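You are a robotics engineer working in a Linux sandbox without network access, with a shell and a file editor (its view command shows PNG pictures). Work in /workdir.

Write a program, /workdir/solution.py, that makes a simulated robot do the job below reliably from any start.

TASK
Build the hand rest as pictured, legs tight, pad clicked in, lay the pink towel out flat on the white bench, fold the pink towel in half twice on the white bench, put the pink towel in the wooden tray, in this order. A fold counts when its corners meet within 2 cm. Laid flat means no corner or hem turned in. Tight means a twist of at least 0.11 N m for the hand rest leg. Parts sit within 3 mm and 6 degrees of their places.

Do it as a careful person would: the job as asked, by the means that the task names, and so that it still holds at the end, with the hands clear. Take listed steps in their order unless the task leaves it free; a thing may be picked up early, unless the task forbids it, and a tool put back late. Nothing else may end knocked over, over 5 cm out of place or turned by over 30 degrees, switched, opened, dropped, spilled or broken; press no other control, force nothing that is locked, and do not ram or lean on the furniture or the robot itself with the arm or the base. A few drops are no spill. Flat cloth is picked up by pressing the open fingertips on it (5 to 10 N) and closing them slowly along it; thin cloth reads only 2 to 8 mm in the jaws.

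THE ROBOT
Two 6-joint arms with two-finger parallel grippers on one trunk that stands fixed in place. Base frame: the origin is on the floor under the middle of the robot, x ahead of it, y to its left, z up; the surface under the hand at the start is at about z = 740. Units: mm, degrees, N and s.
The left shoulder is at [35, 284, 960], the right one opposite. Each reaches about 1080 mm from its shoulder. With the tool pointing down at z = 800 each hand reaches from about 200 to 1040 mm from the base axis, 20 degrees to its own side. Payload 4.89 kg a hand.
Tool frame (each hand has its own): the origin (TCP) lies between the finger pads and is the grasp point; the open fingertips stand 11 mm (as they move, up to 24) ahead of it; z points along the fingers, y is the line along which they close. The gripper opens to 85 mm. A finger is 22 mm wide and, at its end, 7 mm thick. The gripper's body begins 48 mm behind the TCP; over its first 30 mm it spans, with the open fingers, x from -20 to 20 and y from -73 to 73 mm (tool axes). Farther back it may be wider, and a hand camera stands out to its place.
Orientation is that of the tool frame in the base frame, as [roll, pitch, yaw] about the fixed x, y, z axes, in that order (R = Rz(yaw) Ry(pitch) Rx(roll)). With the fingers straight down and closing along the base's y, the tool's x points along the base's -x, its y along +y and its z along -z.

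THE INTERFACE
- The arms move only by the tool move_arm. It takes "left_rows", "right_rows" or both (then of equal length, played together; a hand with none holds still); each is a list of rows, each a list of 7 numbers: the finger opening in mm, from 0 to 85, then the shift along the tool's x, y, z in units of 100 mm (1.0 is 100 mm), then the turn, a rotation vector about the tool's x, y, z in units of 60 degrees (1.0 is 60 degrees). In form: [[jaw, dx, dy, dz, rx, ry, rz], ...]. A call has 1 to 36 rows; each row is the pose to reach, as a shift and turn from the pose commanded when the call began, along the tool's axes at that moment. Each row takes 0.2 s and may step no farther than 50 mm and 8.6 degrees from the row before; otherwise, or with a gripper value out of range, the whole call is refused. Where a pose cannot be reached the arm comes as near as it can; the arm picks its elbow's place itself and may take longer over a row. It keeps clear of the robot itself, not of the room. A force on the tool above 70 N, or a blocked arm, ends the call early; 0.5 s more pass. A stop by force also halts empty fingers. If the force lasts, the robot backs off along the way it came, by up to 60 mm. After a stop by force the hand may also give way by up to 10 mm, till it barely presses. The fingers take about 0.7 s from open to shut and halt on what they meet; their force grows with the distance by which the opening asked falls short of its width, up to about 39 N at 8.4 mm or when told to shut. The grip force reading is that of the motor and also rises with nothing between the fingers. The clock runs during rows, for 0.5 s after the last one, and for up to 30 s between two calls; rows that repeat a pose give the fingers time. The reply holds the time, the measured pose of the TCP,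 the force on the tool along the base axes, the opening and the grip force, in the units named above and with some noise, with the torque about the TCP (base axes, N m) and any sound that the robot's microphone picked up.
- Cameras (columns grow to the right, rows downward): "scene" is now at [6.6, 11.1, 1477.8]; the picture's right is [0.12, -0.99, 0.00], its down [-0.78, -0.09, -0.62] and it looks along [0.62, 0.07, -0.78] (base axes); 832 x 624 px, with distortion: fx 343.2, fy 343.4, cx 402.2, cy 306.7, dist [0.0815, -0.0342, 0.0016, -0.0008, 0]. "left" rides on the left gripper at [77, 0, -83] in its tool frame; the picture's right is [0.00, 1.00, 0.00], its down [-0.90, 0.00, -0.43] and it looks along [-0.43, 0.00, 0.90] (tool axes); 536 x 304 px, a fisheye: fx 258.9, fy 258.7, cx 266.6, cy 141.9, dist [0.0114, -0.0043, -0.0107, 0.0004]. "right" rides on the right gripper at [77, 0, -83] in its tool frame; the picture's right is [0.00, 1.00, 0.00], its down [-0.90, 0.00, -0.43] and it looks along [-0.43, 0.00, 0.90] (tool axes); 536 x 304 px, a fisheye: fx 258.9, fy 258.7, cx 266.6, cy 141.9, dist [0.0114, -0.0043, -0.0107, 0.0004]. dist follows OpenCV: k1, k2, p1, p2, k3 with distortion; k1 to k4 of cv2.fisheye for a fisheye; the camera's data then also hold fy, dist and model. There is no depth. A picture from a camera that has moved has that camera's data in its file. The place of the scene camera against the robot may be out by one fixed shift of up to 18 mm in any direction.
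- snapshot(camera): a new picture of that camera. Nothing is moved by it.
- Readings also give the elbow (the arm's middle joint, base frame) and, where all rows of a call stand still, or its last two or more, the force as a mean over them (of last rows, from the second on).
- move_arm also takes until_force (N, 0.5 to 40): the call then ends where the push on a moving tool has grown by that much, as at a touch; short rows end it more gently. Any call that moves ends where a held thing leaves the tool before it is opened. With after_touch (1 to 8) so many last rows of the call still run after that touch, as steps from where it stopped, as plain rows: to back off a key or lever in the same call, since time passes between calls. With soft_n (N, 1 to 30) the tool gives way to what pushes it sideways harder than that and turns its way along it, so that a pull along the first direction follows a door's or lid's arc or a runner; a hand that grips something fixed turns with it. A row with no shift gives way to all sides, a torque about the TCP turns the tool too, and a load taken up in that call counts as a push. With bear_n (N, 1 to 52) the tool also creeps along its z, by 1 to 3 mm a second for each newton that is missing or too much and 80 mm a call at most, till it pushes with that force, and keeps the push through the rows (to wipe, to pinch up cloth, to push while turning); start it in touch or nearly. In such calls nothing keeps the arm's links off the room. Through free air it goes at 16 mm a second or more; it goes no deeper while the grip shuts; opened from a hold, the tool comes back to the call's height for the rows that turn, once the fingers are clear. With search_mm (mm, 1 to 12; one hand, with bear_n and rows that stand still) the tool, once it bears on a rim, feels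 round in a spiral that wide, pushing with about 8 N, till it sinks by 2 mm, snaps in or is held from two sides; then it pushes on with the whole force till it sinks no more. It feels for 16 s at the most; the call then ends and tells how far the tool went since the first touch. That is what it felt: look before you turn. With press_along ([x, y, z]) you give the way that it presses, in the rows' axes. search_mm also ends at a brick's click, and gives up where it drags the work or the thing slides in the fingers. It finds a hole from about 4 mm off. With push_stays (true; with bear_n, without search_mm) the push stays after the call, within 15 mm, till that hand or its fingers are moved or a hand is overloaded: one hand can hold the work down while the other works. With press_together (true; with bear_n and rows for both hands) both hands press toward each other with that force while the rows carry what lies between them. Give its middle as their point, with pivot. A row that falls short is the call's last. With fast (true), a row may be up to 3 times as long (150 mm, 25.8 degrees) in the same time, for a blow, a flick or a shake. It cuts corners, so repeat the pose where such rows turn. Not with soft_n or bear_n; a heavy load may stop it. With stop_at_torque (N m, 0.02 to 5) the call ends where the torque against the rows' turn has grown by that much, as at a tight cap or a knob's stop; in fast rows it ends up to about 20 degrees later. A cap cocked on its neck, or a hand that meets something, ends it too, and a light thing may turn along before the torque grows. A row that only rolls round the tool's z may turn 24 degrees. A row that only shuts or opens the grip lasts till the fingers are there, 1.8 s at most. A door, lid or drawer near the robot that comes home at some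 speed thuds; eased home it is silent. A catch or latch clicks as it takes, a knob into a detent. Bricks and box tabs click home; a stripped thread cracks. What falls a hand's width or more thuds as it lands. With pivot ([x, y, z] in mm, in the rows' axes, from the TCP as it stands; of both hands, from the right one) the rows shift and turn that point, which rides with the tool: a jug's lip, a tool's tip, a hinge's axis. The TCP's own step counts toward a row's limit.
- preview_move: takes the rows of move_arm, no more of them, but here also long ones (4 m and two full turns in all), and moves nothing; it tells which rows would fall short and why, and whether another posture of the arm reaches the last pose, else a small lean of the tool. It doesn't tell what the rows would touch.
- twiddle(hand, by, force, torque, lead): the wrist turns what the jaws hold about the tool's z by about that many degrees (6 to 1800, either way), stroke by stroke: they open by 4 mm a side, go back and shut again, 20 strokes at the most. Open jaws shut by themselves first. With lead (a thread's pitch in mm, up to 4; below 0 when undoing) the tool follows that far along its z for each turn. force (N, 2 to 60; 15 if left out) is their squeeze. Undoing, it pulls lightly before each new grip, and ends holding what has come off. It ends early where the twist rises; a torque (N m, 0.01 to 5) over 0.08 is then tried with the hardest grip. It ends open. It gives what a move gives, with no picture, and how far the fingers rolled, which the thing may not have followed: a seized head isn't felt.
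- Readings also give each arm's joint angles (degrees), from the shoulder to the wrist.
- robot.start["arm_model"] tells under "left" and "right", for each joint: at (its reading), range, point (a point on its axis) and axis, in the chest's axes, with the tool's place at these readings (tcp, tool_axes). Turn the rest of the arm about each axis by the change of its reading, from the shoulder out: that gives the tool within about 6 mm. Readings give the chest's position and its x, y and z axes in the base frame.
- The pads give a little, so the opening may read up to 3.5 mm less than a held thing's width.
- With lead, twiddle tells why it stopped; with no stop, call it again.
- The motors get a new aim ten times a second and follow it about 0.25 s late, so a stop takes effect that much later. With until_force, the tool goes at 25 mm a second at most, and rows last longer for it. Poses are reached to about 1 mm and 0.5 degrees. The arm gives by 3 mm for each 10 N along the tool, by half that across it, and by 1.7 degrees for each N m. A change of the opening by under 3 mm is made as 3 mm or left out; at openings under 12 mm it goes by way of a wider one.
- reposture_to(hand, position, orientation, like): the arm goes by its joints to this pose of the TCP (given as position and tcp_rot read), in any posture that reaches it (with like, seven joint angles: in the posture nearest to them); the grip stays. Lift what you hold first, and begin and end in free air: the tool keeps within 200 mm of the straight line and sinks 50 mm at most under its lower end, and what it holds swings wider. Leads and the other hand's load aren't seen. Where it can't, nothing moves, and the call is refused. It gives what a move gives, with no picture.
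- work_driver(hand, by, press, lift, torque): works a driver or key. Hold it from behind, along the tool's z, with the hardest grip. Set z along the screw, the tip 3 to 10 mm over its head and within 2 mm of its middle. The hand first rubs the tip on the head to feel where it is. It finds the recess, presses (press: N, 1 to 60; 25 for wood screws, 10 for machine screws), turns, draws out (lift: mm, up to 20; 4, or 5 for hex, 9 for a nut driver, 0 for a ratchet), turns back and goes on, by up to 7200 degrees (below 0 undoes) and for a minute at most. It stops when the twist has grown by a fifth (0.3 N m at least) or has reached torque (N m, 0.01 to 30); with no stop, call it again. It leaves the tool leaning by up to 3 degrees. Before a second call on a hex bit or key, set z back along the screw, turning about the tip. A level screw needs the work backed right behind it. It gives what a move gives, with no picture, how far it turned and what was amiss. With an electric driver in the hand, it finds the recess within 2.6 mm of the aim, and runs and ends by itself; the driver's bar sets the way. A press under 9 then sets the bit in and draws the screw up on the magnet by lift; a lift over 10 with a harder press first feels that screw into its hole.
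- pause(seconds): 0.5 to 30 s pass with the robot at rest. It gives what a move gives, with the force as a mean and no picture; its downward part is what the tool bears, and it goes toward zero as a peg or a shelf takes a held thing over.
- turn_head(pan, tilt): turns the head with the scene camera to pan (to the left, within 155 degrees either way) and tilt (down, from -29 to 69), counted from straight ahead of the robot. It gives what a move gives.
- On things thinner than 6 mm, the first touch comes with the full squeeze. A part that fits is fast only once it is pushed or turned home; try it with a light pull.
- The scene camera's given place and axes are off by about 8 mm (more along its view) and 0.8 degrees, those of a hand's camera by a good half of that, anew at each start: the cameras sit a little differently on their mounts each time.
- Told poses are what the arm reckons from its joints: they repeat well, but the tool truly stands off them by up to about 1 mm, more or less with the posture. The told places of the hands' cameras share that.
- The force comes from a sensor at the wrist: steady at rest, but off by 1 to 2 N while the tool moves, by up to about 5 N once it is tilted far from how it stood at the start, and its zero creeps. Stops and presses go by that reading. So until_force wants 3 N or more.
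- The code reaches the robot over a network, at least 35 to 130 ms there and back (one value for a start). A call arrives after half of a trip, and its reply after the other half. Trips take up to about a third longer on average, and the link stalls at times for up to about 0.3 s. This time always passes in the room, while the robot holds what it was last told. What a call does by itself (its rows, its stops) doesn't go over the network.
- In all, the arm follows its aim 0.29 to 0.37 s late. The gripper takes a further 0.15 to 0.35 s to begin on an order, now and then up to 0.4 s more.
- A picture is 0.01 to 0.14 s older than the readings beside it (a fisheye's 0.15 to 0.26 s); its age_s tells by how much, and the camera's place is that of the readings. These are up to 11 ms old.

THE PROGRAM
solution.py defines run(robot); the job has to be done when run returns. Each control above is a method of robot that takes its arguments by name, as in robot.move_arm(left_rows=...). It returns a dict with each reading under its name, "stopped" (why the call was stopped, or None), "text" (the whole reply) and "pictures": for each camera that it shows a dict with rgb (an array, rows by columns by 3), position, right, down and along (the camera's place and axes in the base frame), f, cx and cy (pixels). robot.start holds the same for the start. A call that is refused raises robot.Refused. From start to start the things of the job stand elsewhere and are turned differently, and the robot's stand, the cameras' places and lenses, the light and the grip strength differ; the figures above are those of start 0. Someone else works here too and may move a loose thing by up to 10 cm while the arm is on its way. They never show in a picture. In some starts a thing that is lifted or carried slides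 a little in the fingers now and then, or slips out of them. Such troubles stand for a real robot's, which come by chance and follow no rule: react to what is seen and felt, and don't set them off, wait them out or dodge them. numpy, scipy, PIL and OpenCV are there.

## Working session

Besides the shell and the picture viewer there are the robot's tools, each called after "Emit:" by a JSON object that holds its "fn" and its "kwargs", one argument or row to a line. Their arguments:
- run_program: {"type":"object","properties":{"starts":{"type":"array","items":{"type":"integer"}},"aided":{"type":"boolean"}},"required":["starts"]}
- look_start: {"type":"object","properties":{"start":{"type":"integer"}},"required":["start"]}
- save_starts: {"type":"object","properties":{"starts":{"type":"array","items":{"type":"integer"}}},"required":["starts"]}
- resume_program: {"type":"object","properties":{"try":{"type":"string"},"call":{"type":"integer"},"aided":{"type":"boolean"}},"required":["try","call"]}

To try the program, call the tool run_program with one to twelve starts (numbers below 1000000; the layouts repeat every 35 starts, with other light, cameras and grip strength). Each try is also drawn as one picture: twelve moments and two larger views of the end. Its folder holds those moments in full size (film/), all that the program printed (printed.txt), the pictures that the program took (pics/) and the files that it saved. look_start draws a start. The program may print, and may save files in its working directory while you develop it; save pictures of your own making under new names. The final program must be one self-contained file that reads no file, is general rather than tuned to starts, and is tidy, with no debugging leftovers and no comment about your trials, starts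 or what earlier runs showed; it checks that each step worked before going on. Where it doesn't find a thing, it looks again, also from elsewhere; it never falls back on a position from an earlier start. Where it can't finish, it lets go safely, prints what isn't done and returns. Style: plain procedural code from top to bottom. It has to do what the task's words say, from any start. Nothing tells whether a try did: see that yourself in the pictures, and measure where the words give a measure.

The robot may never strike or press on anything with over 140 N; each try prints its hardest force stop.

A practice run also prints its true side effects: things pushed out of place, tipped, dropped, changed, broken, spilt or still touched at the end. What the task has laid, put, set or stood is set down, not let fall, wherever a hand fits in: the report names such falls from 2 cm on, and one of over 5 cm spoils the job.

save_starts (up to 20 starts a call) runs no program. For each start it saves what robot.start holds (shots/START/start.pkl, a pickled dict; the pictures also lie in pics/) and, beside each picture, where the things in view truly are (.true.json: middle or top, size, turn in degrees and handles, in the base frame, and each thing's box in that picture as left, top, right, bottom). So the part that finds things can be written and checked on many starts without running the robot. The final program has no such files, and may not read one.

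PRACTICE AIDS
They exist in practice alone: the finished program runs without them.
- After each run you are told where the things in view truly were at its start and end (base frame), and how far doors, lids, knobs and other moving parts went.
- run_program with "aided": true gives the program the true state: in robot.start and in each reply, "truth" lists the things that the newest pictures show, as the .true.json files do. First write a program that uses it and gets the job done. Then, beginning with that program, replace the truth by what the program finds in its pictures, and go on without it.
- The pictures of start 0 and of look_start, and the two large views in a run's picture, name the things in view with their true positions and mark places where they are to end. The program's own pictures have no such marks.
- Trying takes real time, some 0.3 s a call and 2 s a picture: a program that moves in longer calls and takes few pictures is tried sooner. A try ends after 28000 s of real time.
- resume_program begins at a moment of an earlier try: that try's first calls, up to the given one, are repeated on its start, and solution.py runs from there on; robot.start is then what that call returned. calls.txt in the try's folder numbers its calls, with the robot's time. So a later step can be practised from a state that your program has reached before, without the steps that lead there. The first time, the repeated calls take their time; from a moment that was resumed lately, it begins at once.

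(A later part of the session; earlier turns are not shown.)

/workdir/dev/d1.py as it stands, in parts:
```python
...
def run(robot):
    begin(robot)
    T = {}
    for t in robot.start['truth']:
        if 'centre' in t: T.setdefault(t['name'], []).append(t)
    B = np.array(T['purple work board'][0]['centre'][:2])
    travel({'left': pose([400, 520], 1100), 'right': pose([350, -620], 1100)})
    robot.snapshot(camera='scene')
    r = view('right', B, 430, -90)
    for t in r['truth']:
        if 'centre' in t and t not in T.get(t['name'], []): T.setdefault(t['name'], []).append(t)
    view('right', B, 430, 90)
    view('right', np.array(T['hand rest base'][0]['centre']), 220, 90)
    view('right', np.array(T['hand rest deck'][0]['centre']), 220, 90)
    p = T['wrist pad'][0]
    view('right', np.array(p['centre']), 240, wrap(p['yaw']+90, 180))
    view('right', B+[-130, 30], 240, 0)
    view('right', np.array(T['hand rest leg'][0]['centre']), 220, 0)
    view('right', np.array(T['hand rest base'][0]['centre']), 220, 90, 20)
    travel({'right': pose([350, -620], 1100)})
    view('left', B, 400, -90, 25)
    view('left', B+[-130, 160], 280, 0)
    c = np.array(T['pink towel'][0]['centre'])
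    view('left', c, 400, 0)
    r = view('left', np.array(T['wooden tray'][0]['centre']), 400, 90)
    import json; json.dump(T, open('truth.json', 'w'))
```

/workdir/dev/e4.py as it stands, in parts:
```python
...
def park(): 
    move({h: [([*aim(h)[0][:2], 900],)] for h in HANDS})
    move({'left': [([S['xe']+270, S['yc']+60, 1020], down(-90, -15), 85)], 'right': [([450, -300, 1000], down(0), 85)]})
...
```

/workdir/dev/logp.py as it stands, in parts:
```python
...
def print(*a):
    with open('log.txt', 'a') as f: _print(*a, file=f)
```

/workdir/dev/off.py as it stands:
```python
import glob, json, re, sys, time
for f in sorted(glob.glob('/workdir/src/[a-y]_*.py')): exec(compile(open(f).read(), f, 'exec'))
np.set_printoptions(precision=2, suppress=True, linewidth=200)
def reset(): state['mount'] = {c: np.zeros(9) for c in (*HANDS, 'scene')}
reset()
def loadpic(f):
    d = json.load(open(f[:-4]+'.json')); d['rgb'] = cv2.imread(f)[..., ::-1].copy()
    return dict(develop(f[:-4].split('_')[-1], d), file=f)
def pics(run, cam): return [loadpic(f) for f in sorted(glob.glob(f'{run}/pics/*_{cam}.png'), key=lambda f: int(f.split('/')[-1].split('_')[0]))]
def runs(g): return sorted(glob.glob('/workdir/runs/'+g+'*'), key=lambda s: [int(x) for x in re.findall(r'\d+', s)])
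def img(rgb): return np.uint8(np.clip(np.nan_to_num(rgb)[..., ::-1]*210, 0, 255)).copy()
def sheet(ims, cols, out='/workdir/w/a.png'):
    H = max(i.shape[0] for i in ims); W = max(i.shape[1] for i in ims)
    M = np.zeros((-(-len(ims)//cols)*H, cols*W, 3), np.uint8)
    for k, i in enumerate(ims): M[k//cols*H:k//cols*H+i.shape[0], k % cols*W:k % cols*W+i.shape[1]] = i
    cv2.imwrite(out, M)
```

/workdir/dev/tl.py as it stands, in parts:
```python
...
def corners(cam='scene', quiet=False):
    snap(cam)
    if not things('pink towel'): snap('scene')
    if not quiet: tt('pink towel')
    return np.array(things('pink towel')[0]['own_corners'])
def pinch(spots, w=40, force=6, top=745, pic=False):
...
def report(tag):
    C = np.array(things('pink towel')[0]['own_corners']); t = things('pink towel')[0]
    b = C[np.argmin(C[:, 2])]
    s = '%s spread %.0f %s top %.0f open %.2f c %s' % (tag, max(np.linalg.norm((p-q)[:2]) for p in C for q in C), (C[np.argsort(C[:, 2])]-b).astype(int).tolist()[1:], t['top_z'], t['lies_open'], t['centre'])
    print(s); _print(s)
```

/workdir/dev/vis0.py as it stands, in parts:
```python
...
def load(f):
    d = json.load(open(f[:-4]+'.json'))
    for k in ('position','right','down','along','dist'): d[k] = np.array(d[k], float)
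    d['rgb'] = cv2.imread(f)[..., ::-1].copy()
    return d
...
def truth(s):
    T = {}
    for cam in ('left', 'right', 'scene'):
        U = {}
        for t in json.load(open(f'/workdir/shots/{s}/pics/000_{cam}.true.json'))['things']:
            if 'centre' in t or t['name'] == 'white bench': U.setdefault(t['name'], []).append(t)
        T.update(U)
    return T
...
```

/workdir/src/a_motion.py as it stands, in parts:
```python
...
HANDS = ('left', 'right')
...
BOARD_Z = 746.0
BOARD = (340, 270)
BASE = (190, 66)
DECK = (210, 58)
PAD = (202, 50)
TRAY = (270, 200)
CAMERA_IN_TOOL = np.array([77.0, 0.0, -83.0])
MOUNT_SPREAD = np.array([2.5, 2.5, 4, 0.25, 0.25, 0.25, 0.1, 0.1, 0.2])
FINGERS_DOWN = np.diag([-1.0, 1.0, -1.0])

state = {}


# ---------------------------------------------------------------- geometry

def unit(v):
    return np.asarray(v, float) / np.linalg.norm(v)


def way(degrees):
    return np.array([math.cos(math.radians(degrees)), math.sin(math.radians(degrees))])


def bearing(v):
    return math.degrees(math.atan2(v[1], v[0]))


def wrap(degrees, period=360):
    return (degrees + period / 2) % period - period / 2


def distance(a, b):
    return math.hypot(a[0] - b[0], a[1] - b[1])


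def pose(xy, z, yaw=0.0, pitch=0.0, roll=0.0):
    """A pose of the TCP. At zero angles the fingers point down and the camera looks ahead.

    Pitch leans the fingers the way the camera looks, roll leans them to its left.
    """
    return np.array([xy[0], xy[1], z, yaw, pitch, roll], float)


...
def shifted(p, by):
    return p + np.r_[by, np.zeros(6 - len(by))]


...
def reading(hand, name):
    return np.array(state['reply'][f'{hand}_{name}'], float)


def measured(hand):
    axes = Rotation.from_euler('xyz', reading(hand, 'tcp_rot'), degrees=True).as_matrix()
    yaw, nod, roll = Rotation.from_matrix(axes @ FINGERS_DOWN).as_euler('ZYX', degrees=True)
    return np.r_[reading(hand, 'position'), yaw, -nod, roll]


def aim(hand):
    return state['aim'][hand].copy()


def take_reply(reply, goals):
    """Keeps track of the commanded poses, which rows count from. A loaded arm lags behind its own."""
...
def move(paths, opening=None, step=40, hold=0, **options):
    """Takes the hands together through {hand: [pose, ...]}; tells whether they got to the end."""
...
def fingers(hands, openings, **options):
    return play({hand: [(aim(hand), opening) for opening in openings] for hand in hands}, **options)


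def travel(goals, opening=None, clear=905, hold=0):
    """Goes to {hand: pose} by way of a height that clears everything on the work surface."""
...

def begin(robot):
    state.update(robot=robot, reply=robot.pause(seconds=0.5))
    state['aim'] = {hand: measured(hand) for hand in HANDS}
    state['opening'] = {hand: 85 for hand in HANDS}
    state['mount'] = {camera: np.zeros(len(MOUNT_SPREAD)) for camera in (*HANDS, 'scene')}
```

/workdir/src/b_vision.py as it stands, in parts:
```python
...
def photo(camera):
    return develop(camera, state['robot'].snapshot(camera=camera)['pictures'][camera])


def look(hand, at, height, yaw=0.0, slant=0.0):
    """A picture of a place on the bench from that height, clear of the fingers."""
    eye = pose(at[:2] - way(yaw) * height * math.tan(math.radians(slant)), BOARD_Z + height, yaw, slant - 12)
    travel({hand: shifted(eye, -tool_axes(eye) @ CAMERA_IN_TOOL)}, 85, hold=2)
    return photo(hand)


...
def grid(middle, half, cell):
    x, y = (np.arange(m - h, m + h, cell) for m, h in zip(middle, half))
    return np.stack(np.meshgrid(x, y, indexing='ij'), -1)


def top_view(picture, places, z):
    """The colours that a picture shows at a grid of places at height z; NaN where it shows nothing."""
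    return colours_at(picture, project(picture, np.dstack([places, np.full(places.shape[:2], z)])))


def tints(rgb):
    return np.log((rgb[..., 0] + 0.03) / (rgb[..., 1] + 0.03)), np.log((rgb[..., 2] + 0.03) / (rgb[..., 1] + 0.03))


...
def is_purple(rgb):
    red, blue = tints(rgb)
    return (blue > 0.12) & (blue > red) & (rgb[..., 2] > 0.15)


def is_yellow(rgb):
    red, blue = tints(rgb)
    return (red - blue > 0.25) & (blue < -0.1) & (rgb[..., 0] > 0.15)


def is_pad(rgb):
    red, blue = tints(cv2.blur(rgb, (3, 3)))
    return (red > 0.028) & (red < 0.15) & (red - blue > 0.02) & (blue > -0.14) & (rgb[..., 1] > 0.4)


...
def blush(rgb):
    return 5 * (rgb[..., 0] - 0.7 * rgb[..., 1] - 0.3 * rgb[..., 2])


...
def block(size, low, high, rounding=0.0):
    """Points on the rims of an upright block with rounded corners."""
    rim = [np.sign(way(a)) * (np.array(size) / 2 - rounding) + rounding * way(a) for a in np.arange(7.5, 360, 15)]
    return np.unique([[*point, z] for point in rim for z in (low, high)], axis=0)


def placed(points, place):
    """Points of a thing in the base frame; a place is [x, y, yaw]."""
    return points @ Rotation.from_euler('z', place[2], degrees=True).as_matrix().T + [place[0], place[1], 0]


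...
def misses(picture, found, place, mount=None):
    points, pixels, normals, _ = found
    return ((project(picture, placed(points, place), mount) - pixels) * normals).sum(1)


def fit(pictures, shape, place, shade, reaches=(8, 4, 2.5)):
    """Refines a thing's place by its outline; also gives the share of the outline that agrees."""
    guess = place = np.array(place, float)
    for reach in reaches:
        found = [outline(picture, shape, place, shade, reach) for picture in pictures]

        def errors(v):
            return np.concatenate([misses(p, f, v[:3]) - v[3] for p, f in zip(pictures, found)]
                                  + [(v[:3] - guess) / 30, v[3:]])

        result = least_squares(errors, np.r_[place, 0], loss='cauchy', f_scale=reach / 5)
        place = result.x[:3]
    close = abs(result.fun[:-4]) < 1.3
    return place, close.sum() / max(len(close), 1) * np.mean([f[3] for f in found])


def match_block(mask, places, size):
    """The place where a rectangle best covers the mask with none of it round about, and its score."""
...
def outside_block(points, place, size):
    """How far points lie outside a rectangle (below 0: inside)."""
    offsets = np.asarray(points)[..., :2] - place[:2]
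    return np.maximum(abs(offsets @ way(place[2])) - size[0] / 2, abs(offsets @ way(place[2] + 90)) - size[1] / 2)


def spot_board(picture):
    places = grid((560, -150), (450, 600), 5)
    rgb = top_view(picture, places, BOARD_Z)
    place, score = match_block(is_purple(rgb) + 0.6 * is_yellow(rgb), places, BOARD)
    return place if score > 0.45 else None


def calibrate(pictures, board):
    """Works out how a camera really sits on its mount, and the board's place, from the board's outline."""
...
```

```bash
cd /workdir; python3 - <<'E'
import re
s=open('src/b_vision.py').read()
s=s.replace("return (blue > 0.12) & (blue > red) & (rgb[..., 2] > 0.15)","return (blue > 0.08) & (blue > 0.8 * red) & (rgb[..., 2] > 0.15)")
s=s.replace("return 5 * (rgb[..., 0] - 0.7 * rgb[..., 1] - 0.3 * rgb[..., 2])","return 5 * (rgb[..., 0] - 0.7 * rgb[..., 1] - 0.3 * rgb[..., 2]) + 0.4 * np.minimum(rgb[..., 1], 0.6)")
s=s.replace('''    """Points of a thing in the base frame; a place is [x, y, yaw]."""
    return points @ Rotation.from_euler('z', place[2], degrees=True).as_matrix().T + [place[0], place[1], 0]
''','''    """Points of a thing in the base frame. A place is [x, y, yaw], or [x, y, yaw, pitch, roll, rise]."""
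    x, y, *turn, rise = np.r_[place, np.zeros(6 - len(place))]
    return Rotation.from_euler('ZYX', turn, degrees=True).apply(points - [0, 0, 760]) + [x, y, 760 + rise]
''')
s=s.replace('''            return np.concatenate([misses(p, f, v[:3]) - v[3] for p, f in zip(pictures, found)]
                                  + [(v[:3] - guess) / 30, v[3:]])
''','''            return np.concatenate([misses(p, f, v[:-1]) - v[-1] for p, f in zip(pictures, found)]
                                  + [(v[:-1] - guess) / [30, 30, 30, 5, 5, 2][:len(guess)], v[-1:]])
''').replace('''        place = result.x[:3]
    close = abs(result.fun[:-4]) < 1.3''','''        place = result.x[:-1]
    close = abs(result.fun[:-len(result.x)]) < 1.3''')
open('src/b_vision.py','w').write(s)
s=open('src/a_motion.py').read()
s=s.replace('''BOARD = (340, 270)
BASE = (190, 66)
DECK = (210, 58)
PAD = (202, 50)
TRAY = (270, 200)
''','''BOARD = (340, 270)
BASE = (190, 66)
DECK = (210, 58)
PAD = (197, 50)
LEG = (24, 24)
TRAY = (270, 200)
STUD_OFFSET = 65
LEG_TORQUE = 0.18
''')
s=s.replace('''state = {}

''','''state = {}


def first_found(attempts, trouble):
    """The result of the first attempt that gives one. Attempts are made only as they are needed."""
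    for result in attempts:
        if result is not None:
            return result
    raise RuntimeError(trouble)

''')
s=s.replace('''def begin(robot):''','''def park(*hands):
    return travel({hand: pose((340, 470 if hand == 'left' else -600), 1080) for hand in hands}, 85)


def begin(robot):''')
open('src/a_motion.py','w').write(s)
E
cat > src/c_rest.py <<'E'


def survey():
    """Finds the work board and sets each hand's camera true on it."""
    park(*HANDS)
    rough = first_found((spot_board(glance(pan)) for pan in (-15, -45, 20)), 'the work board is not in sight')
    state['board'] = first_found((spot_board(look('right', rough, 450, yaw)) for yaw in (-90, 0, 90)),
                                 'the work board is not in sight')
    views = {'right': [((0, 0), 430, -90), ((-130, 30), 240, 0), ((40, 90), 220, 90), ((0, 0), 430, 90)],
             'left': [((0, 0), 400, -90, 25), ((-130, 160), 280, 0), ((0, 110), 300, 90)]}
    for hand in ('right', 'left'):
        park(*(other for other in HANDS if other != hand))
        results = (calibrate([look(hand, state['board'][:2] + at, height + higher, *angles)
                              for at, height, *angles in views[hand]], state['board']) for higher in (0, 25))
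        state['board'] = first_found((board for board, quality in results if quality > 0.7),
                                     f'the {hand} camera cannot make out the work board')
    park('left')


# ---------------------------------------------------------------- the hand rest

def overviews():
    """Pictures of the work board and what lies round it, each from another side."""
    for offset, yaw in (((0, -10), 90), ((0, -50), -90), ((0, 50), 90), ((-120, 0), 0), ((60, 0), 0)):
        yield look('right', state['board'][:2] + offset, 450, yaw)


def find_part(name, size, low, high):
    """The place of the base or the deck, from an overview and then a close look."""
    places = grid(state['board'], (300, 250), 3)
    for picture in overviews():
        place, score = match_block(is_yellow(top_view(picture, places, high)), places, size)
        if score > 0.6:
            close = look('right', place, high - BOARD_Z + 220, place[2] % 180 - 90 if abs(place[2]) > 15 else 90)
            place, quality = fit([close], block(size, low, high), place, yellowness)
            if quality > 0.6:
                return place
    raise RuntimeError(f'the {name} is not in sight')


def find_pad():
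    """The pad's place with its tilt, since it may hang over the edge of the board."""
    places = grid(state['board'], (330, 330), 3)
    for picture in overviews():
        place, score = match_block(is_pad(top_view(picture, places, 772)), places, PAD)
        if score > 0.4:
            close = [look('right', place[:2] + end * way(place[2]), 280, place[2] % 180 - 90) for end in (-70, 70)]
            place, quality = fit(close, block(PAD, 748, 775, 7), np.r_[place, 0, 0, 0], blush, (12, 6, 4, 2.5))
            if quality > 0.5:
                return place
    raise RuntimeError('the pad is not in sight')


def spot_legs(picture):
    """Rough places of the loose legs: small patches that are brass from the foot to the top."""
    _, labels, stats, _ = cv2.connectedComponentsWithStats(is_yellow(picture['rgb']).astype(np.uint8))
    brass = dict(picture, rgb=(stats[:, cv2.CC_STAT_AREA] < 1800)[labels].astype(np.float32))
    places = grid(state['board'], (300, 250), 2)
    score = np.mean([cv2.blur(np.nan_to_num(top_view(brass, places, z)), (11, 11)) for z in (750, 778, 805)], 0)
    legs = []
    while score.max() > 0.55:
        legs.append(places.reshape(-1, 2)[score.argmax()])
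        score[np.linalg.norm(places - legs[-1], axis=2) < 26] = 0
    return legs


def find_leg(base):
    """The loose leg nearest to the base, with a yaw for the hand that keeps it off the other one."""
    for picture in overviews():
        legs = [leg for leg in spot_legs(picture) if outside_block(leg, base, BASE) > 0]
        for leg in sorted(legs, key=lambda leg: outside_block(leg, base, BASE)):
            others = [other - leg for other in legs if 0 < distance(other, leg) < 90]
            for yaw in (90, 0):
                close = look('right', leg, 230, yaw, 20)
                place, quality = fit([close], block(LEG, 746, 806, 12), np.r_[leg, 0], yellowness)
                if quality > 0.45:
                    return np.r_[place[:2], wrap(bearing(others[0]), 180) if others else 0]
    raise RuntimeError('no loose leg is in sight')


def holds(width):
    return abs(reading('right', 'width') - width) < 4


def let_go(width):
    fingers(['right'], [width + 6, width + 20, width + 20])
    move({'right': [shifted(aim('right'), [0, 0, 60])]}, step=20)


def grasp(grip, width):
    """Takes hold of a part of that width from above; tells whether it is in the fingers."""
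    travel({'right': shifted(grip, [0, 0, 50])}, width + 20)
    if move({'right': [grip]}, step=5, until_force=6):
        fingers(['right'], [width + 12, width + 4, 0])
        if holds(width):
            return True
    let_go(width)
    return False


def touch_down(goal, width):
    """Carries the part over the goal and lowers it till it touches; gives its height over the goal."""
    travel({'right': shifted(goal, [0, 0, 25])}, clear=goal[2] + 45)
    if holds(width):
        move({'right': [shifted(goal, [0, 0, -12])]}, step=2.5, until_force=4)
    return measured('right')[2] - goal[2]


def seat(grip, goal, width):
    """Takes a part to its seat, feeling for it if it lands high. A part that won't sit is put back."""
    if not grasp(grip, width):
        return False
    move({'right': [shifted(grip, [0, 0, 100])]}, step=25)
    if 2 < touch_down(goal, width) < 14 and holds(width):
        fingers(['right'], [0] * 3, bear_n=9, search_mm=5)
    if holds(width) and abs(measured('right')[2] - goal[2]) < 2.5:
        return True
    if holds(width):
        move({'right': [shifted(aim('right'), [0, 0, 70])]}, step=20)
        touch_down(grip, width)
    let_go(width)
    return False


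def screw_on_leg(free_ends):
    """Screws a loose leg tight on the stud at one of the base's free ends; gives that end."""
    base = find_part('base', BASE, 747, 756.5)
    leg = find_leg(base)
    end = free_ends[0]
    stud = base[:2] + end * STUD_OFFSET * way(base[2])
    if not seat(pose(leg, 800, leg[2]), pose(stud, 815, leg[2]), LEG[1]):
        return None
    for _ in range(3):
        goal = aim('right')
        reply = take_reply(state['robot'].twiddle(hand='right', by=1800, lead=1.25, torque=LEG_TORQUE), {'right': goal})
        if reply['stopped']:
            break
    joints = reading('right', 'joint angles')
    state['aim']['right'][3] = joints[0] - joints[6] + wrap(measured('right')[3] - joints[0] + joints[6])
    let_go(LEG[1])
    if 'rose to the torque' not in (reply['stopped'] or ''):
        raise RuntimeError('a leg does not come tight')
    return end


def lay_deck():
    """Sets the deck on the pegs of the legs; gives its place there."""
    base = find_part('base', BASE, 747, 756.5)
    deck = find_part('deck', DECK, 746, 762)
    if not seat(pose(deck, 768.5, deck[2]), pose(base, 839, base[2]), DECK[1]):
        return None
    let_go(DECK[1])
    return base


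def click_pad():
    """Presses the pad into the deck's rim till it clicks; gives its place there."""
    deck = find_part('deck', DECK, 817, 833)
    pad = find_pad()
    if not seat(pose(pad, 779 + pad[5], pad[2], -pad[3]), pose(deck, 862, deck[2]), PAD[1]):
        return None
    clicked = any('snap' in fingers(['right'], [0] * 8, bear_n=push)['text'] for push in (28, 36))
    let_go(PAD[1])
    if not clicked:
        raise RuntimeError('the pad does not click in')
    return deck


def build_hand_rest():
    free_ends = [1, -1]
    while free_ends:
        free_ends.remove(first_found((screw_on_leg(free_ends) for _ in range(4)), 'a leg does not go on its stud'))
    first_found((lay_deck() for _ in range(4)), 'the deck does not go on the legs')
    state['rest'] = first_found((click_pad() for _ in range(4)), 'the pad does not go into the deck')
    park('right')
E
python3 - <<'E'
s=open('/workdir/src/b_vision.py').read()
s=s.replace('''def look(hand''','''def glance(pan):
    state['robot'].turn_head(pan=pan, tilt=55)
    return photo('scene')


def look(hand''')
open('/workdir/src/b_vision.py','w').write(s)
E
cat > /tmp/t1.py <<'E'
exec(open('/workdir/dev/off.py').read())
for run in runs('011'):
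    reset(); P=pics(run,'right'); T=json.load(open(run+'/truth.json'))
    sb=spot_board(pics(run,'scene')[1])
    b=spot_board(P[1]); b,q=calibrate([P[1],P[6],P[3],P[2]],b); state['board']=b
    tc=lambda n,k=0: np.array(T[n][k]['centre'][:2])
    print(run[-7:],'scene',None if sb is None else sb[:2]-b[:2],'q',round(q,2))
    for p in P[1:3]:
        places = grid(b, (300, 250), 3); o=[]
        for n,size,z in (('hand rest base',BASE,756),('hand rest deck',DECK,762)):
            pl,sc=match_block(is_yellow(top_view(p,places,z)),places,size); o+= [(pl[:2]-tc(n)).round(), round(float(sc),2)]
        places = grid(b, (330, 330), 3)
        pl,sc=match_block(is_pad(top_view(p,places,772)),places,PAD); o+=['pad',(pl[:2]-tc('wrist pad')).round(), round(wrap(pl[2]-T['wrist pad'][0]['yaw'],180)),round(float(sc),2)]
        L=spot_legs(p); o+=['legs',[round(min(distance(l,t['centre']) for t in T['hand rest leg'])) for l in L]]
        print('  ',*o)
    pl,q=fit([P[5]], block(PAD, 748, 775, 7), np.r_[pl,0,0,0], blush,(12,6,4,2.5)); print('   pad',pl[:2]-tc('wrist pad'),pl[2:],round(q,2),T['wrist pad'][0]['tilt'])
E
python3 /tmp/t1.py
```

```text
start35 scene [-5.82 -9.78] q 0.96
   [ -8. -96.] 0.89 [ 1. -2.] 0.97 pad [-0. 48.] -33 0.26 legs [1, 1]
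   [ 13. -93.] 0.9 [1. 1.] 0.97 pad [6. 9.] -6 0.63 legs [4, 6]
   pad [0.24 0.29] [30.34 -3.56  8.72  3.28] 0.98 5
start37 scene [14.03  4.05] q 0.94
   [ -8. -95.] 0.89 [1. 2.] 0.97 pad [ 1. 16.] -5 0.64 legs [2]
   [ 13. -92.] 0.9 [ 1. -1.] 0.97 pad [1. 1.] 1 0.96 legs [2]
   pad [0.94 0.45] [2.48 0.01 1.48 2.5 ] 0.98 0
start42 scene [-9.14 -4.18] q 0.98
   [-10. -97.] 0.89 [-1.  0.] 0.97 pad [-1.  2.] 0 0.93 legs [1]
   [ 11. -94.] 0.92 [-1. -3.] 0.96 pad [-1. -1.] 0 0.97 legs [1]
   pad [-0.6  -1.35] [-0.    1.2  -0.81  3.3 ] 0.97 0
start45 scene [ 18.84 -14.88] q 0.94
   [  16. -144.] 0.9 [1. 1.] 0.97 pad [ 36. 245.] -12 0.26 legs [3, 1]
   [  -2. -141.] 0.91 [1. 1.] 0.96 pad [ 6. 26.] -15 0.4 legs [3, 1]
   pad [ 4.16 -0.1 ] [13.18  4.75  5.89  0.04] 0.5 7
start46 scene [15.53  8.9 ] q 0.97
   [-10. -95.] 0.89 [-1.  2.] 0.97 pad [-67.  67.] 0 0.4 legs [6]
   [  8. -92.] 0.9 [-1.  2.] 0.96 pad [-37.  37.] 3 0.52 legs [2]
   pad [-32.2   32.44] [-44.32   5.05 -57.39  21.23] 0.61 4
start53 scene [  9.06 -10.31] q 0.97
   [ -8. -96.] 0.89 [1. 1.] 0.97 pad [ 2. 16.] 2 0.62 legs [1, 3]
   [ 13. -93.] 0.9 [1. 1.] 0.96 pad [2. 1.] -1 0.95 legs [1, 6]
   pad [ 1.51 -0.07] [-5.14  0.76 -0.36  3.79] 0.99 0
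start54 scene [15.44 19.16] q 0.98
   [-93. -95.] 0.89 [-0.  2.] 0.97 pad [-0.  4.] 0 0.96 legs [2, 9]
   [-69. -98.] 0.9 [-0.  2.] 0.95 pad [-0.  1.] 0 0.94 legs [2, 8]
   pad [-0.27  0.83] [-0.23  0.01 -0.03  2.74] 0.97 0
start56 scene [-40.94 -31.08] q 0.99
   [ -8. -95.] 0.89 [ 1. -1.] 0.97 pad [-78. 242.] 46 0.32 legs [4, 3]
   [ 13. -92.] 0.9 [1. 2.] 0.97 pad [-0.  5.] -2 0.51 legs [1, 4]
   pad [0.26 0.33] [41.2  -3.24  7.18  2.99] 0.99 4
start62 scene [-5.64  0.48] q 0.98
   [ -8. -96.] 0.89 [1. 1.] 0.97 pad [55. 43.] -5 0.37 legs [2, 28]
   [ -8. -93.] 0.9 [1. 1.] 0.97 pad [7. 7.] -2 0.62 legs [1, 7]
   pad [-0.03 -1.31] [35.41 -1.81  0.24  2.29] 0.95 0
start67 scene [  4.31 -10.11] q 0.97
   [ 10. -96.] 0.89 [1. 1.] 0.97 pad [3. 8.] 4 0.52 legs [5, 1]
   [ -8. -93.] 0.9 [1. 1.] 0.97 pad [-0.  2.] 1 0.95 legs [1, 1]
   pad [0.9  0.11] [-6.38  0.12  0.64  3.99] 0.96 0
```

```bash
cd /workdir; cat > /tmp/t2.py <<'E'
exec(open('/workdir/dev/off.py').read())
ims=[]
for run in [r for r in runs('011') if r[-2:] in ('35','37','45','46','56')]:
    reset(); P=pics(run,'right')
    b=spot_board(P[1]); b,q=calibrate([P[1],P[6],P[3],P[2]],b); state['board']=b
    places=grid(b,(230,260),1.6)
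    p=P[2]; rgb=top_view(p,places,765); r,bl=tints(cv2.blur(rgb,(3,3)))
    m=np.zeros(rgb.shape,np.uint8); m[is_yellow(rgb)]=(0,255,255); m[is_purple(rgb)]=(255,0,128); m[is_pad(rgb)]=(200,200,255)
    ims+=[img(rgb),m,img(np.dstack([r*8+.3]*3)), img(np.dstack([bl*4+.6]*3)), img(top_view(P[1],places,765))]
sheet(ims,5)
E
python3 /tmp/t2.py
```

```text
(no output)
```

View /workdir/w/a.png

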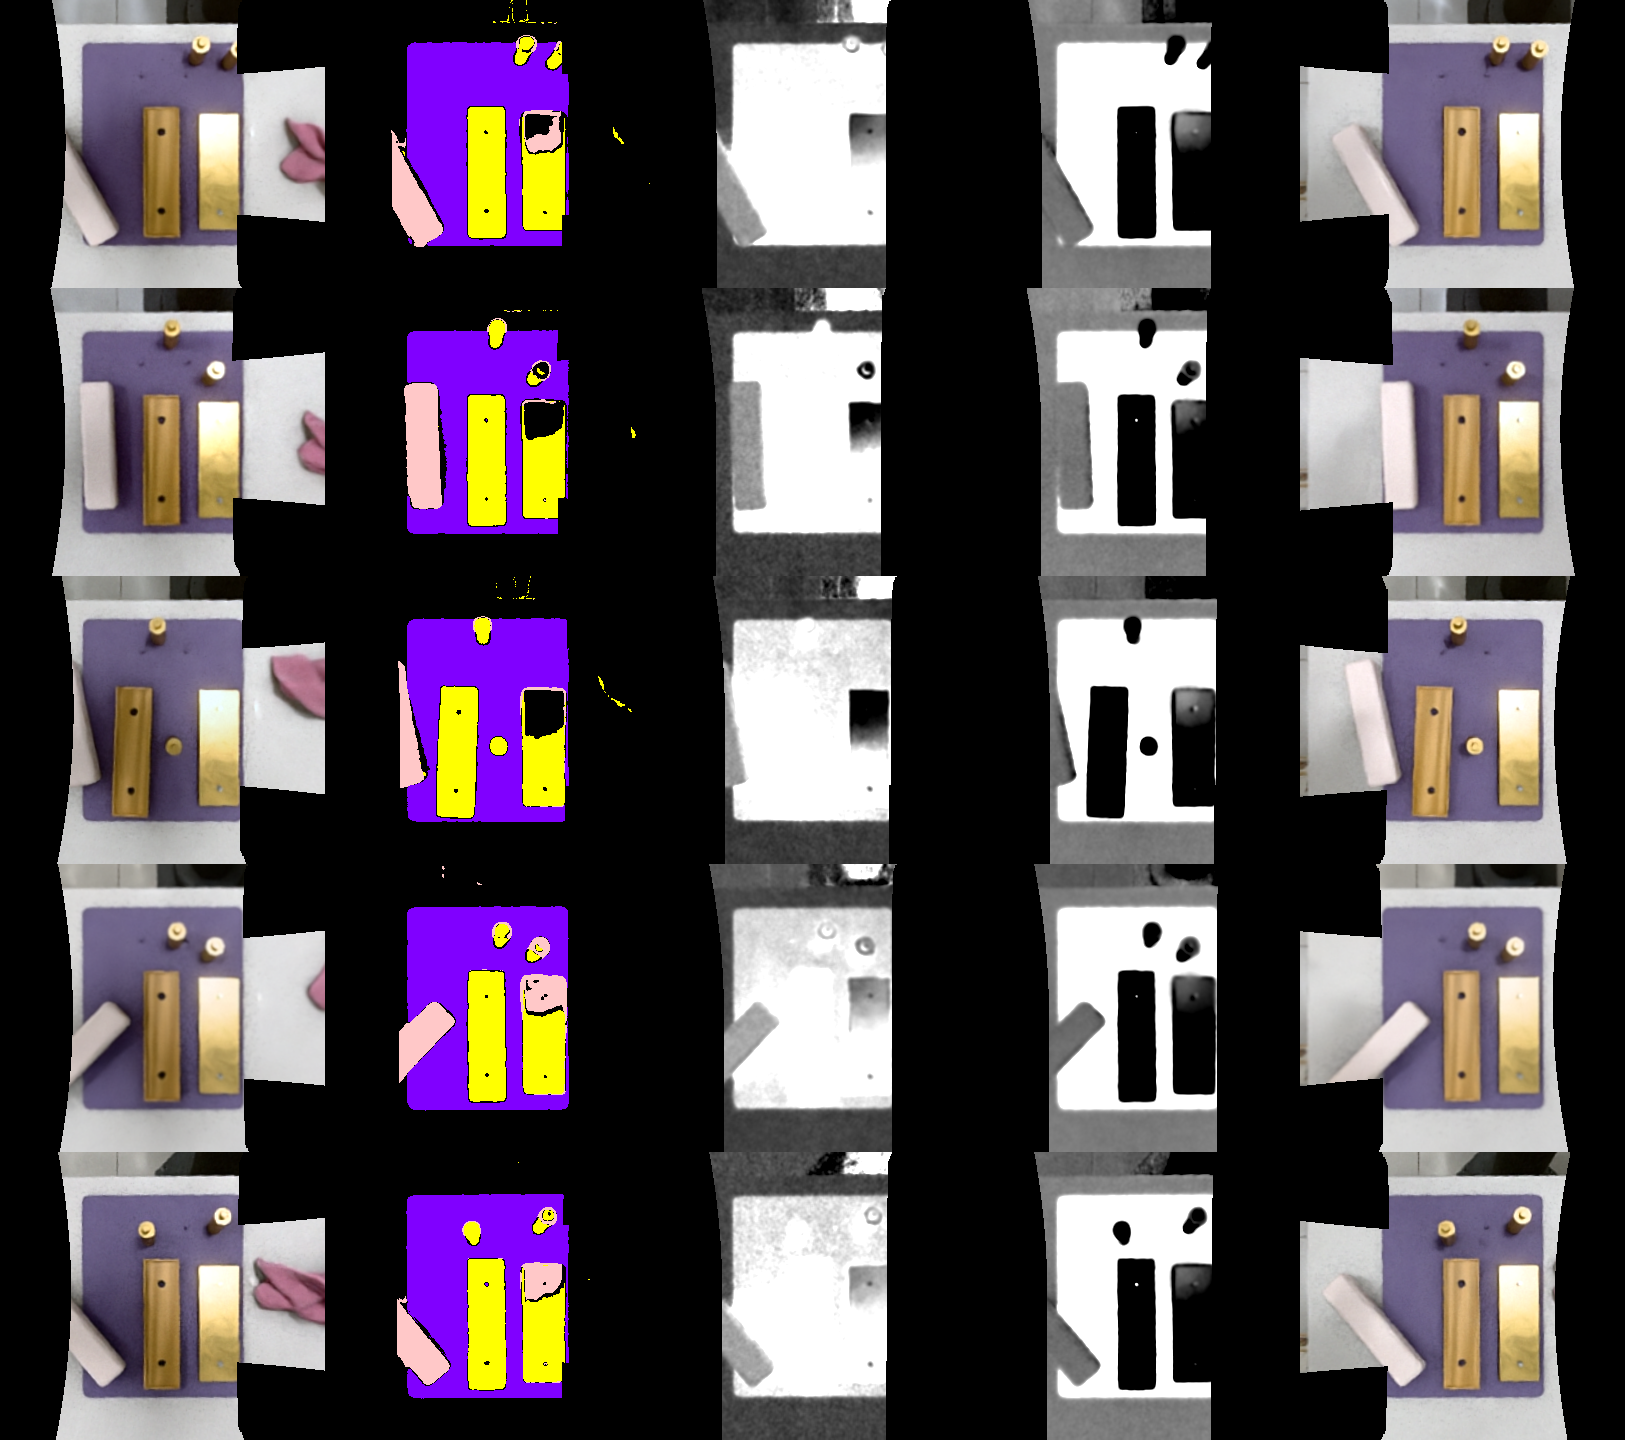

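```bash
cd /workdir; python3 - <<'E'
s=open('src/c_rest.py').read()
a=s.index('def overviews'); b=s.index('def holds')
s=s[:a]+'''def overviews():
    """Pairs of pictures of the work board and what lies round it. What glares in one shows in the other."""
    for yaw, offsets in ((0, ((-70, 90), (60, -110))), (-90, ((-60, 110), (40, -110))), (90, ((60, 70), (-70, -150)))):
        yield [look('right', state['board'][:2] + offset, 440, yaw) for offset in offsets]


def look_across(place, height, along=0):
    """A close picture of a long part, lying across it."""
    return look('right', place[:2] + along * way(place[2]), height, place[2] + (90 if place[2] < 15 else -90))


def find_plate(name, size, low, high):
    """The place of the base or the deck."""
    places = grid(state['board'], (300, 250), 3)
    for pictures in overviews():
        mask = np.any([is_yellow(top_view(picture, places, high)) for picture in pictures], 0)
        place, score = match_block(mask, places, DECK)
        if size == BASE:
            place, score = match_block(mask & (outside_block(places, place, DECK) > 6), places, BASE)
        if score > 0.6:
            place, quality = fit([look_across(place, high - BOARD_Z + 220)], block(size, low, high), place, yellowness)
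            if quality > 0.6:
                return place
    raise RuntimeError(f'the {name} is not in sight')


def find_pad():
    """The pad's place with its tilt, since it may hang over the edge of the board."""
    places = grid(state['board'], (330, 330), 3)
    for pictures in overviews():
        mask = np.any([is_pad(top_view(picture, places, 772)) for picture in pictures], 0)
        place, score = match_block(mask, places, PAD)
        if score > 0.5:
            close = [look_across(place, 280, along) for along in (-70, 70)]
            place, quality = fit(close, block(PAD, 748, 776, 7), np.r_[place, 0, 0, 0], blush, (12, 6, 4, 2.5))
            if quality > 0.6:
                return place
    raise RuntimeError('the pad is not in sight')


def spot_legs(pictures):
    """Rough places of the legs: small patches that are brass from the foot to the top."""
    places, score, legs = grid(state['board'], (300, 250), 2), 0, []
    for picture in pictures:
        _, labels, stats, _ = cv2.connectedComponentsWithStats(is_yellow(picture['rgb']).astype(np.uint8))
        brass = dict(picture, rgb=(stats[:, cv2.CC_STAT_AREA] < 1500)[labels].astype(np.float32))
        levels = [cv2.blur(np.nan_to_num(top_view(brass, places, z)), (11, 11)) for z in (750, 778, 805)]
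        score = np.maximum(score, np.mean(levels, 0))
    while score.max() > 0.7:
        legs.append(places.reshape(-1, 2)[score.argmax()])
        score[np.linalg.norm(places - legs[-1], axis=2) < 28] = 0
    return legs


def find_leg(base):
    """The loose leg nearest to the base, with a yaw for the hand that keeps it off the other one."""
    for pictures in overviews():
        legs = [leg for leg in spot_legs(pictures) if outside_block(leg, base, BASE) > 0]
        for leg in sorted(legs, key=lambda leg: outside_block(leg, base, BASE)):
            others = [other - leg for other in legs if 0 < distance(other, leg) < 90]
            for yaw in (90, 0):
                close = look('right', leg, 230, yaw, 20)
                place, quality = fit([close], block(LEG, 746, 806, 12), np.r_[leg, 0], yellowness)
                if quality > 0.5:
                    return np.r_[place[:2], wrap(bearing(others[0]), 180) if others else 0]
    raise RuntimeError('no loose leg is in sight')


'''+s[b:]
open('src/c_rest.py','w').write(s)
s=open('src/b_vision.py').read()
s=s.replace("close = abs(result.fun[:-len(result.x)]) < 1.3","close = abs(result.fun[:-len(result.x)] + result.x[-1]) < 1.8")
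open('src/b_vision.py','w').write(s)
E
cat > dev/hook.py <<'E'

# ======== dev hooks
import time as _time, traceback as _tb, pickle as _pk, json as _json
_print = print
def print(*a):
    with open('log.txt', 'a') as f: _print(*a, file=f)
np.set_printoptions(precision=1, suppress=True, linewidth=250)
_T = {}; _depth = [0]; _n = [0]
def _s(v):
    if isinstance(v, dict): return '<pic>' if 'rgb' in v else '<reply>' if 'stopped' in v else '{' + ','.join(f'{k}:{_s(x)}' for k, x in v.items()) + '}'
    if isinstance(v, np.ndarray): return str([round(float(x), 1) for x in v.ravel()]).replace(' ', '') if v.size <= 12 else f'<{v.shape}>'
    if isinstance(v, (list, tuple)): return '(' + ' '.join(_s(x) for x in v[:8]) + ')'
    if isinstance(v, float): return f'{v:.2f}'
    if callable(v): return v.__name__
    return str(v)
def _truth(r):
    for t in r.get('truth') or []:
        if 'centre' not in t: continue
        if t['name'] == 'pink towel':
            key = [t.get('own_corners'), t.get('top_z'), t.get('lies_open')]
            with open('towel.jsonl', 'a') as f: _print(_json.dumps([_n[0], t]), file=f)
            if _T.get(t['name']) != key: print('      TRUE towel', str([[int(x) for x in c] for c in key[0]]).replace(' ', ''), key[1:])
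            _T[t['name']] = key; continue
        key = np.array(t['centre'] + [t.get('tilt', 0), 0 if 'leg' in t['name'] else t.get('yaw', 0) % 180])
        old = _T.setdefault(t['name'], [])
        if not any(abs(key - o).max() < 1.5 for o in old):
            if old or any(k in t['name'] for k in ('rest', 'pad', 'tray', 'board')): print('      TRUE', t['name'], t['centre'], t.get('yaw'), t.get('tilt'))
            old.append(key)
class _Robot:
    def __init__(s, r): s.r = r; s.start = r.start; s.Refused = r.Refused; _truth(r.start)
    def __getattr__(s, name):
        def call(**k):
            r = getattr(s.r, name)(**k); _n[0] += 1; _truth(r)
            if name == 'preview_move': return r
            opts = {a: b for a, b in k.items() if 'rows' not in a}
            extra = [l[:150] for l in r['text'].split('\n') if any(w in l for w in ('heard', 'rolled', 'short', 'reach', 'other arm', 'slid', 'left the'))]
            if name == 'snapshot': print(f'      #{_n[0]} snap', k['camera'], *extra)
            elif opts or r['stopped'] or extra:
                hs = [h for h in HANDS if h + '_rows' in k or k.get('hand') == h]
                print(f'      #{_n[0]} t{r["t"]:.0f}', opts, *[f'{h[0]} {_s(np.array(r[h+"_position"]))} F{_s(np.array(r[h+"_wrist_force"]))} w{r[h+"_width"]}' for h in hs], (r['stopped'] or '')[:110], *[e for e in extra if not e.startswith('stopped')])
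            return r
        return call
def _trace(name):
    f = globals()[name]
    def g(*a, **k):
        _depth[0] += 1
        try: out = f(*a, **k)
        finally: _depth[0] -= 1
        print(' ' * _depth[0] + name, _s(a), '->', _s(out)); return out
    globals()[name] = g
for _name in 'spot_board calibrate match_block fit spot_legs grasp touch_down seat screw_on_leg lay_deck click_pad find_tray pinch stretch choose_grips flat_corners lay_out lay_strip fold_lengthwise fold_across put_in_tray rectangle'.split():
    if _name in globals(): _trace(_name)
E
cat > dev/r1.py <<'E'
def run(robot):
    begin(_Robot(robot))
    try:
        survey(); print('mounts', state['mount'])
        build_hand_rest()
        look('right', state['rest'], 350, 90, 30)
        _print('done')
    except Exception as e:
        print(_tb.format_exc()); _print('FAILED', e)
E
cat src/[a-y]_*.py dev/hook.py dev/r1.py > solution.py; python3 -c "import solution"; python3 -m pyflakes solution.py 2>&1 | head
```

```text
python3.13: No module named pyflakes
```

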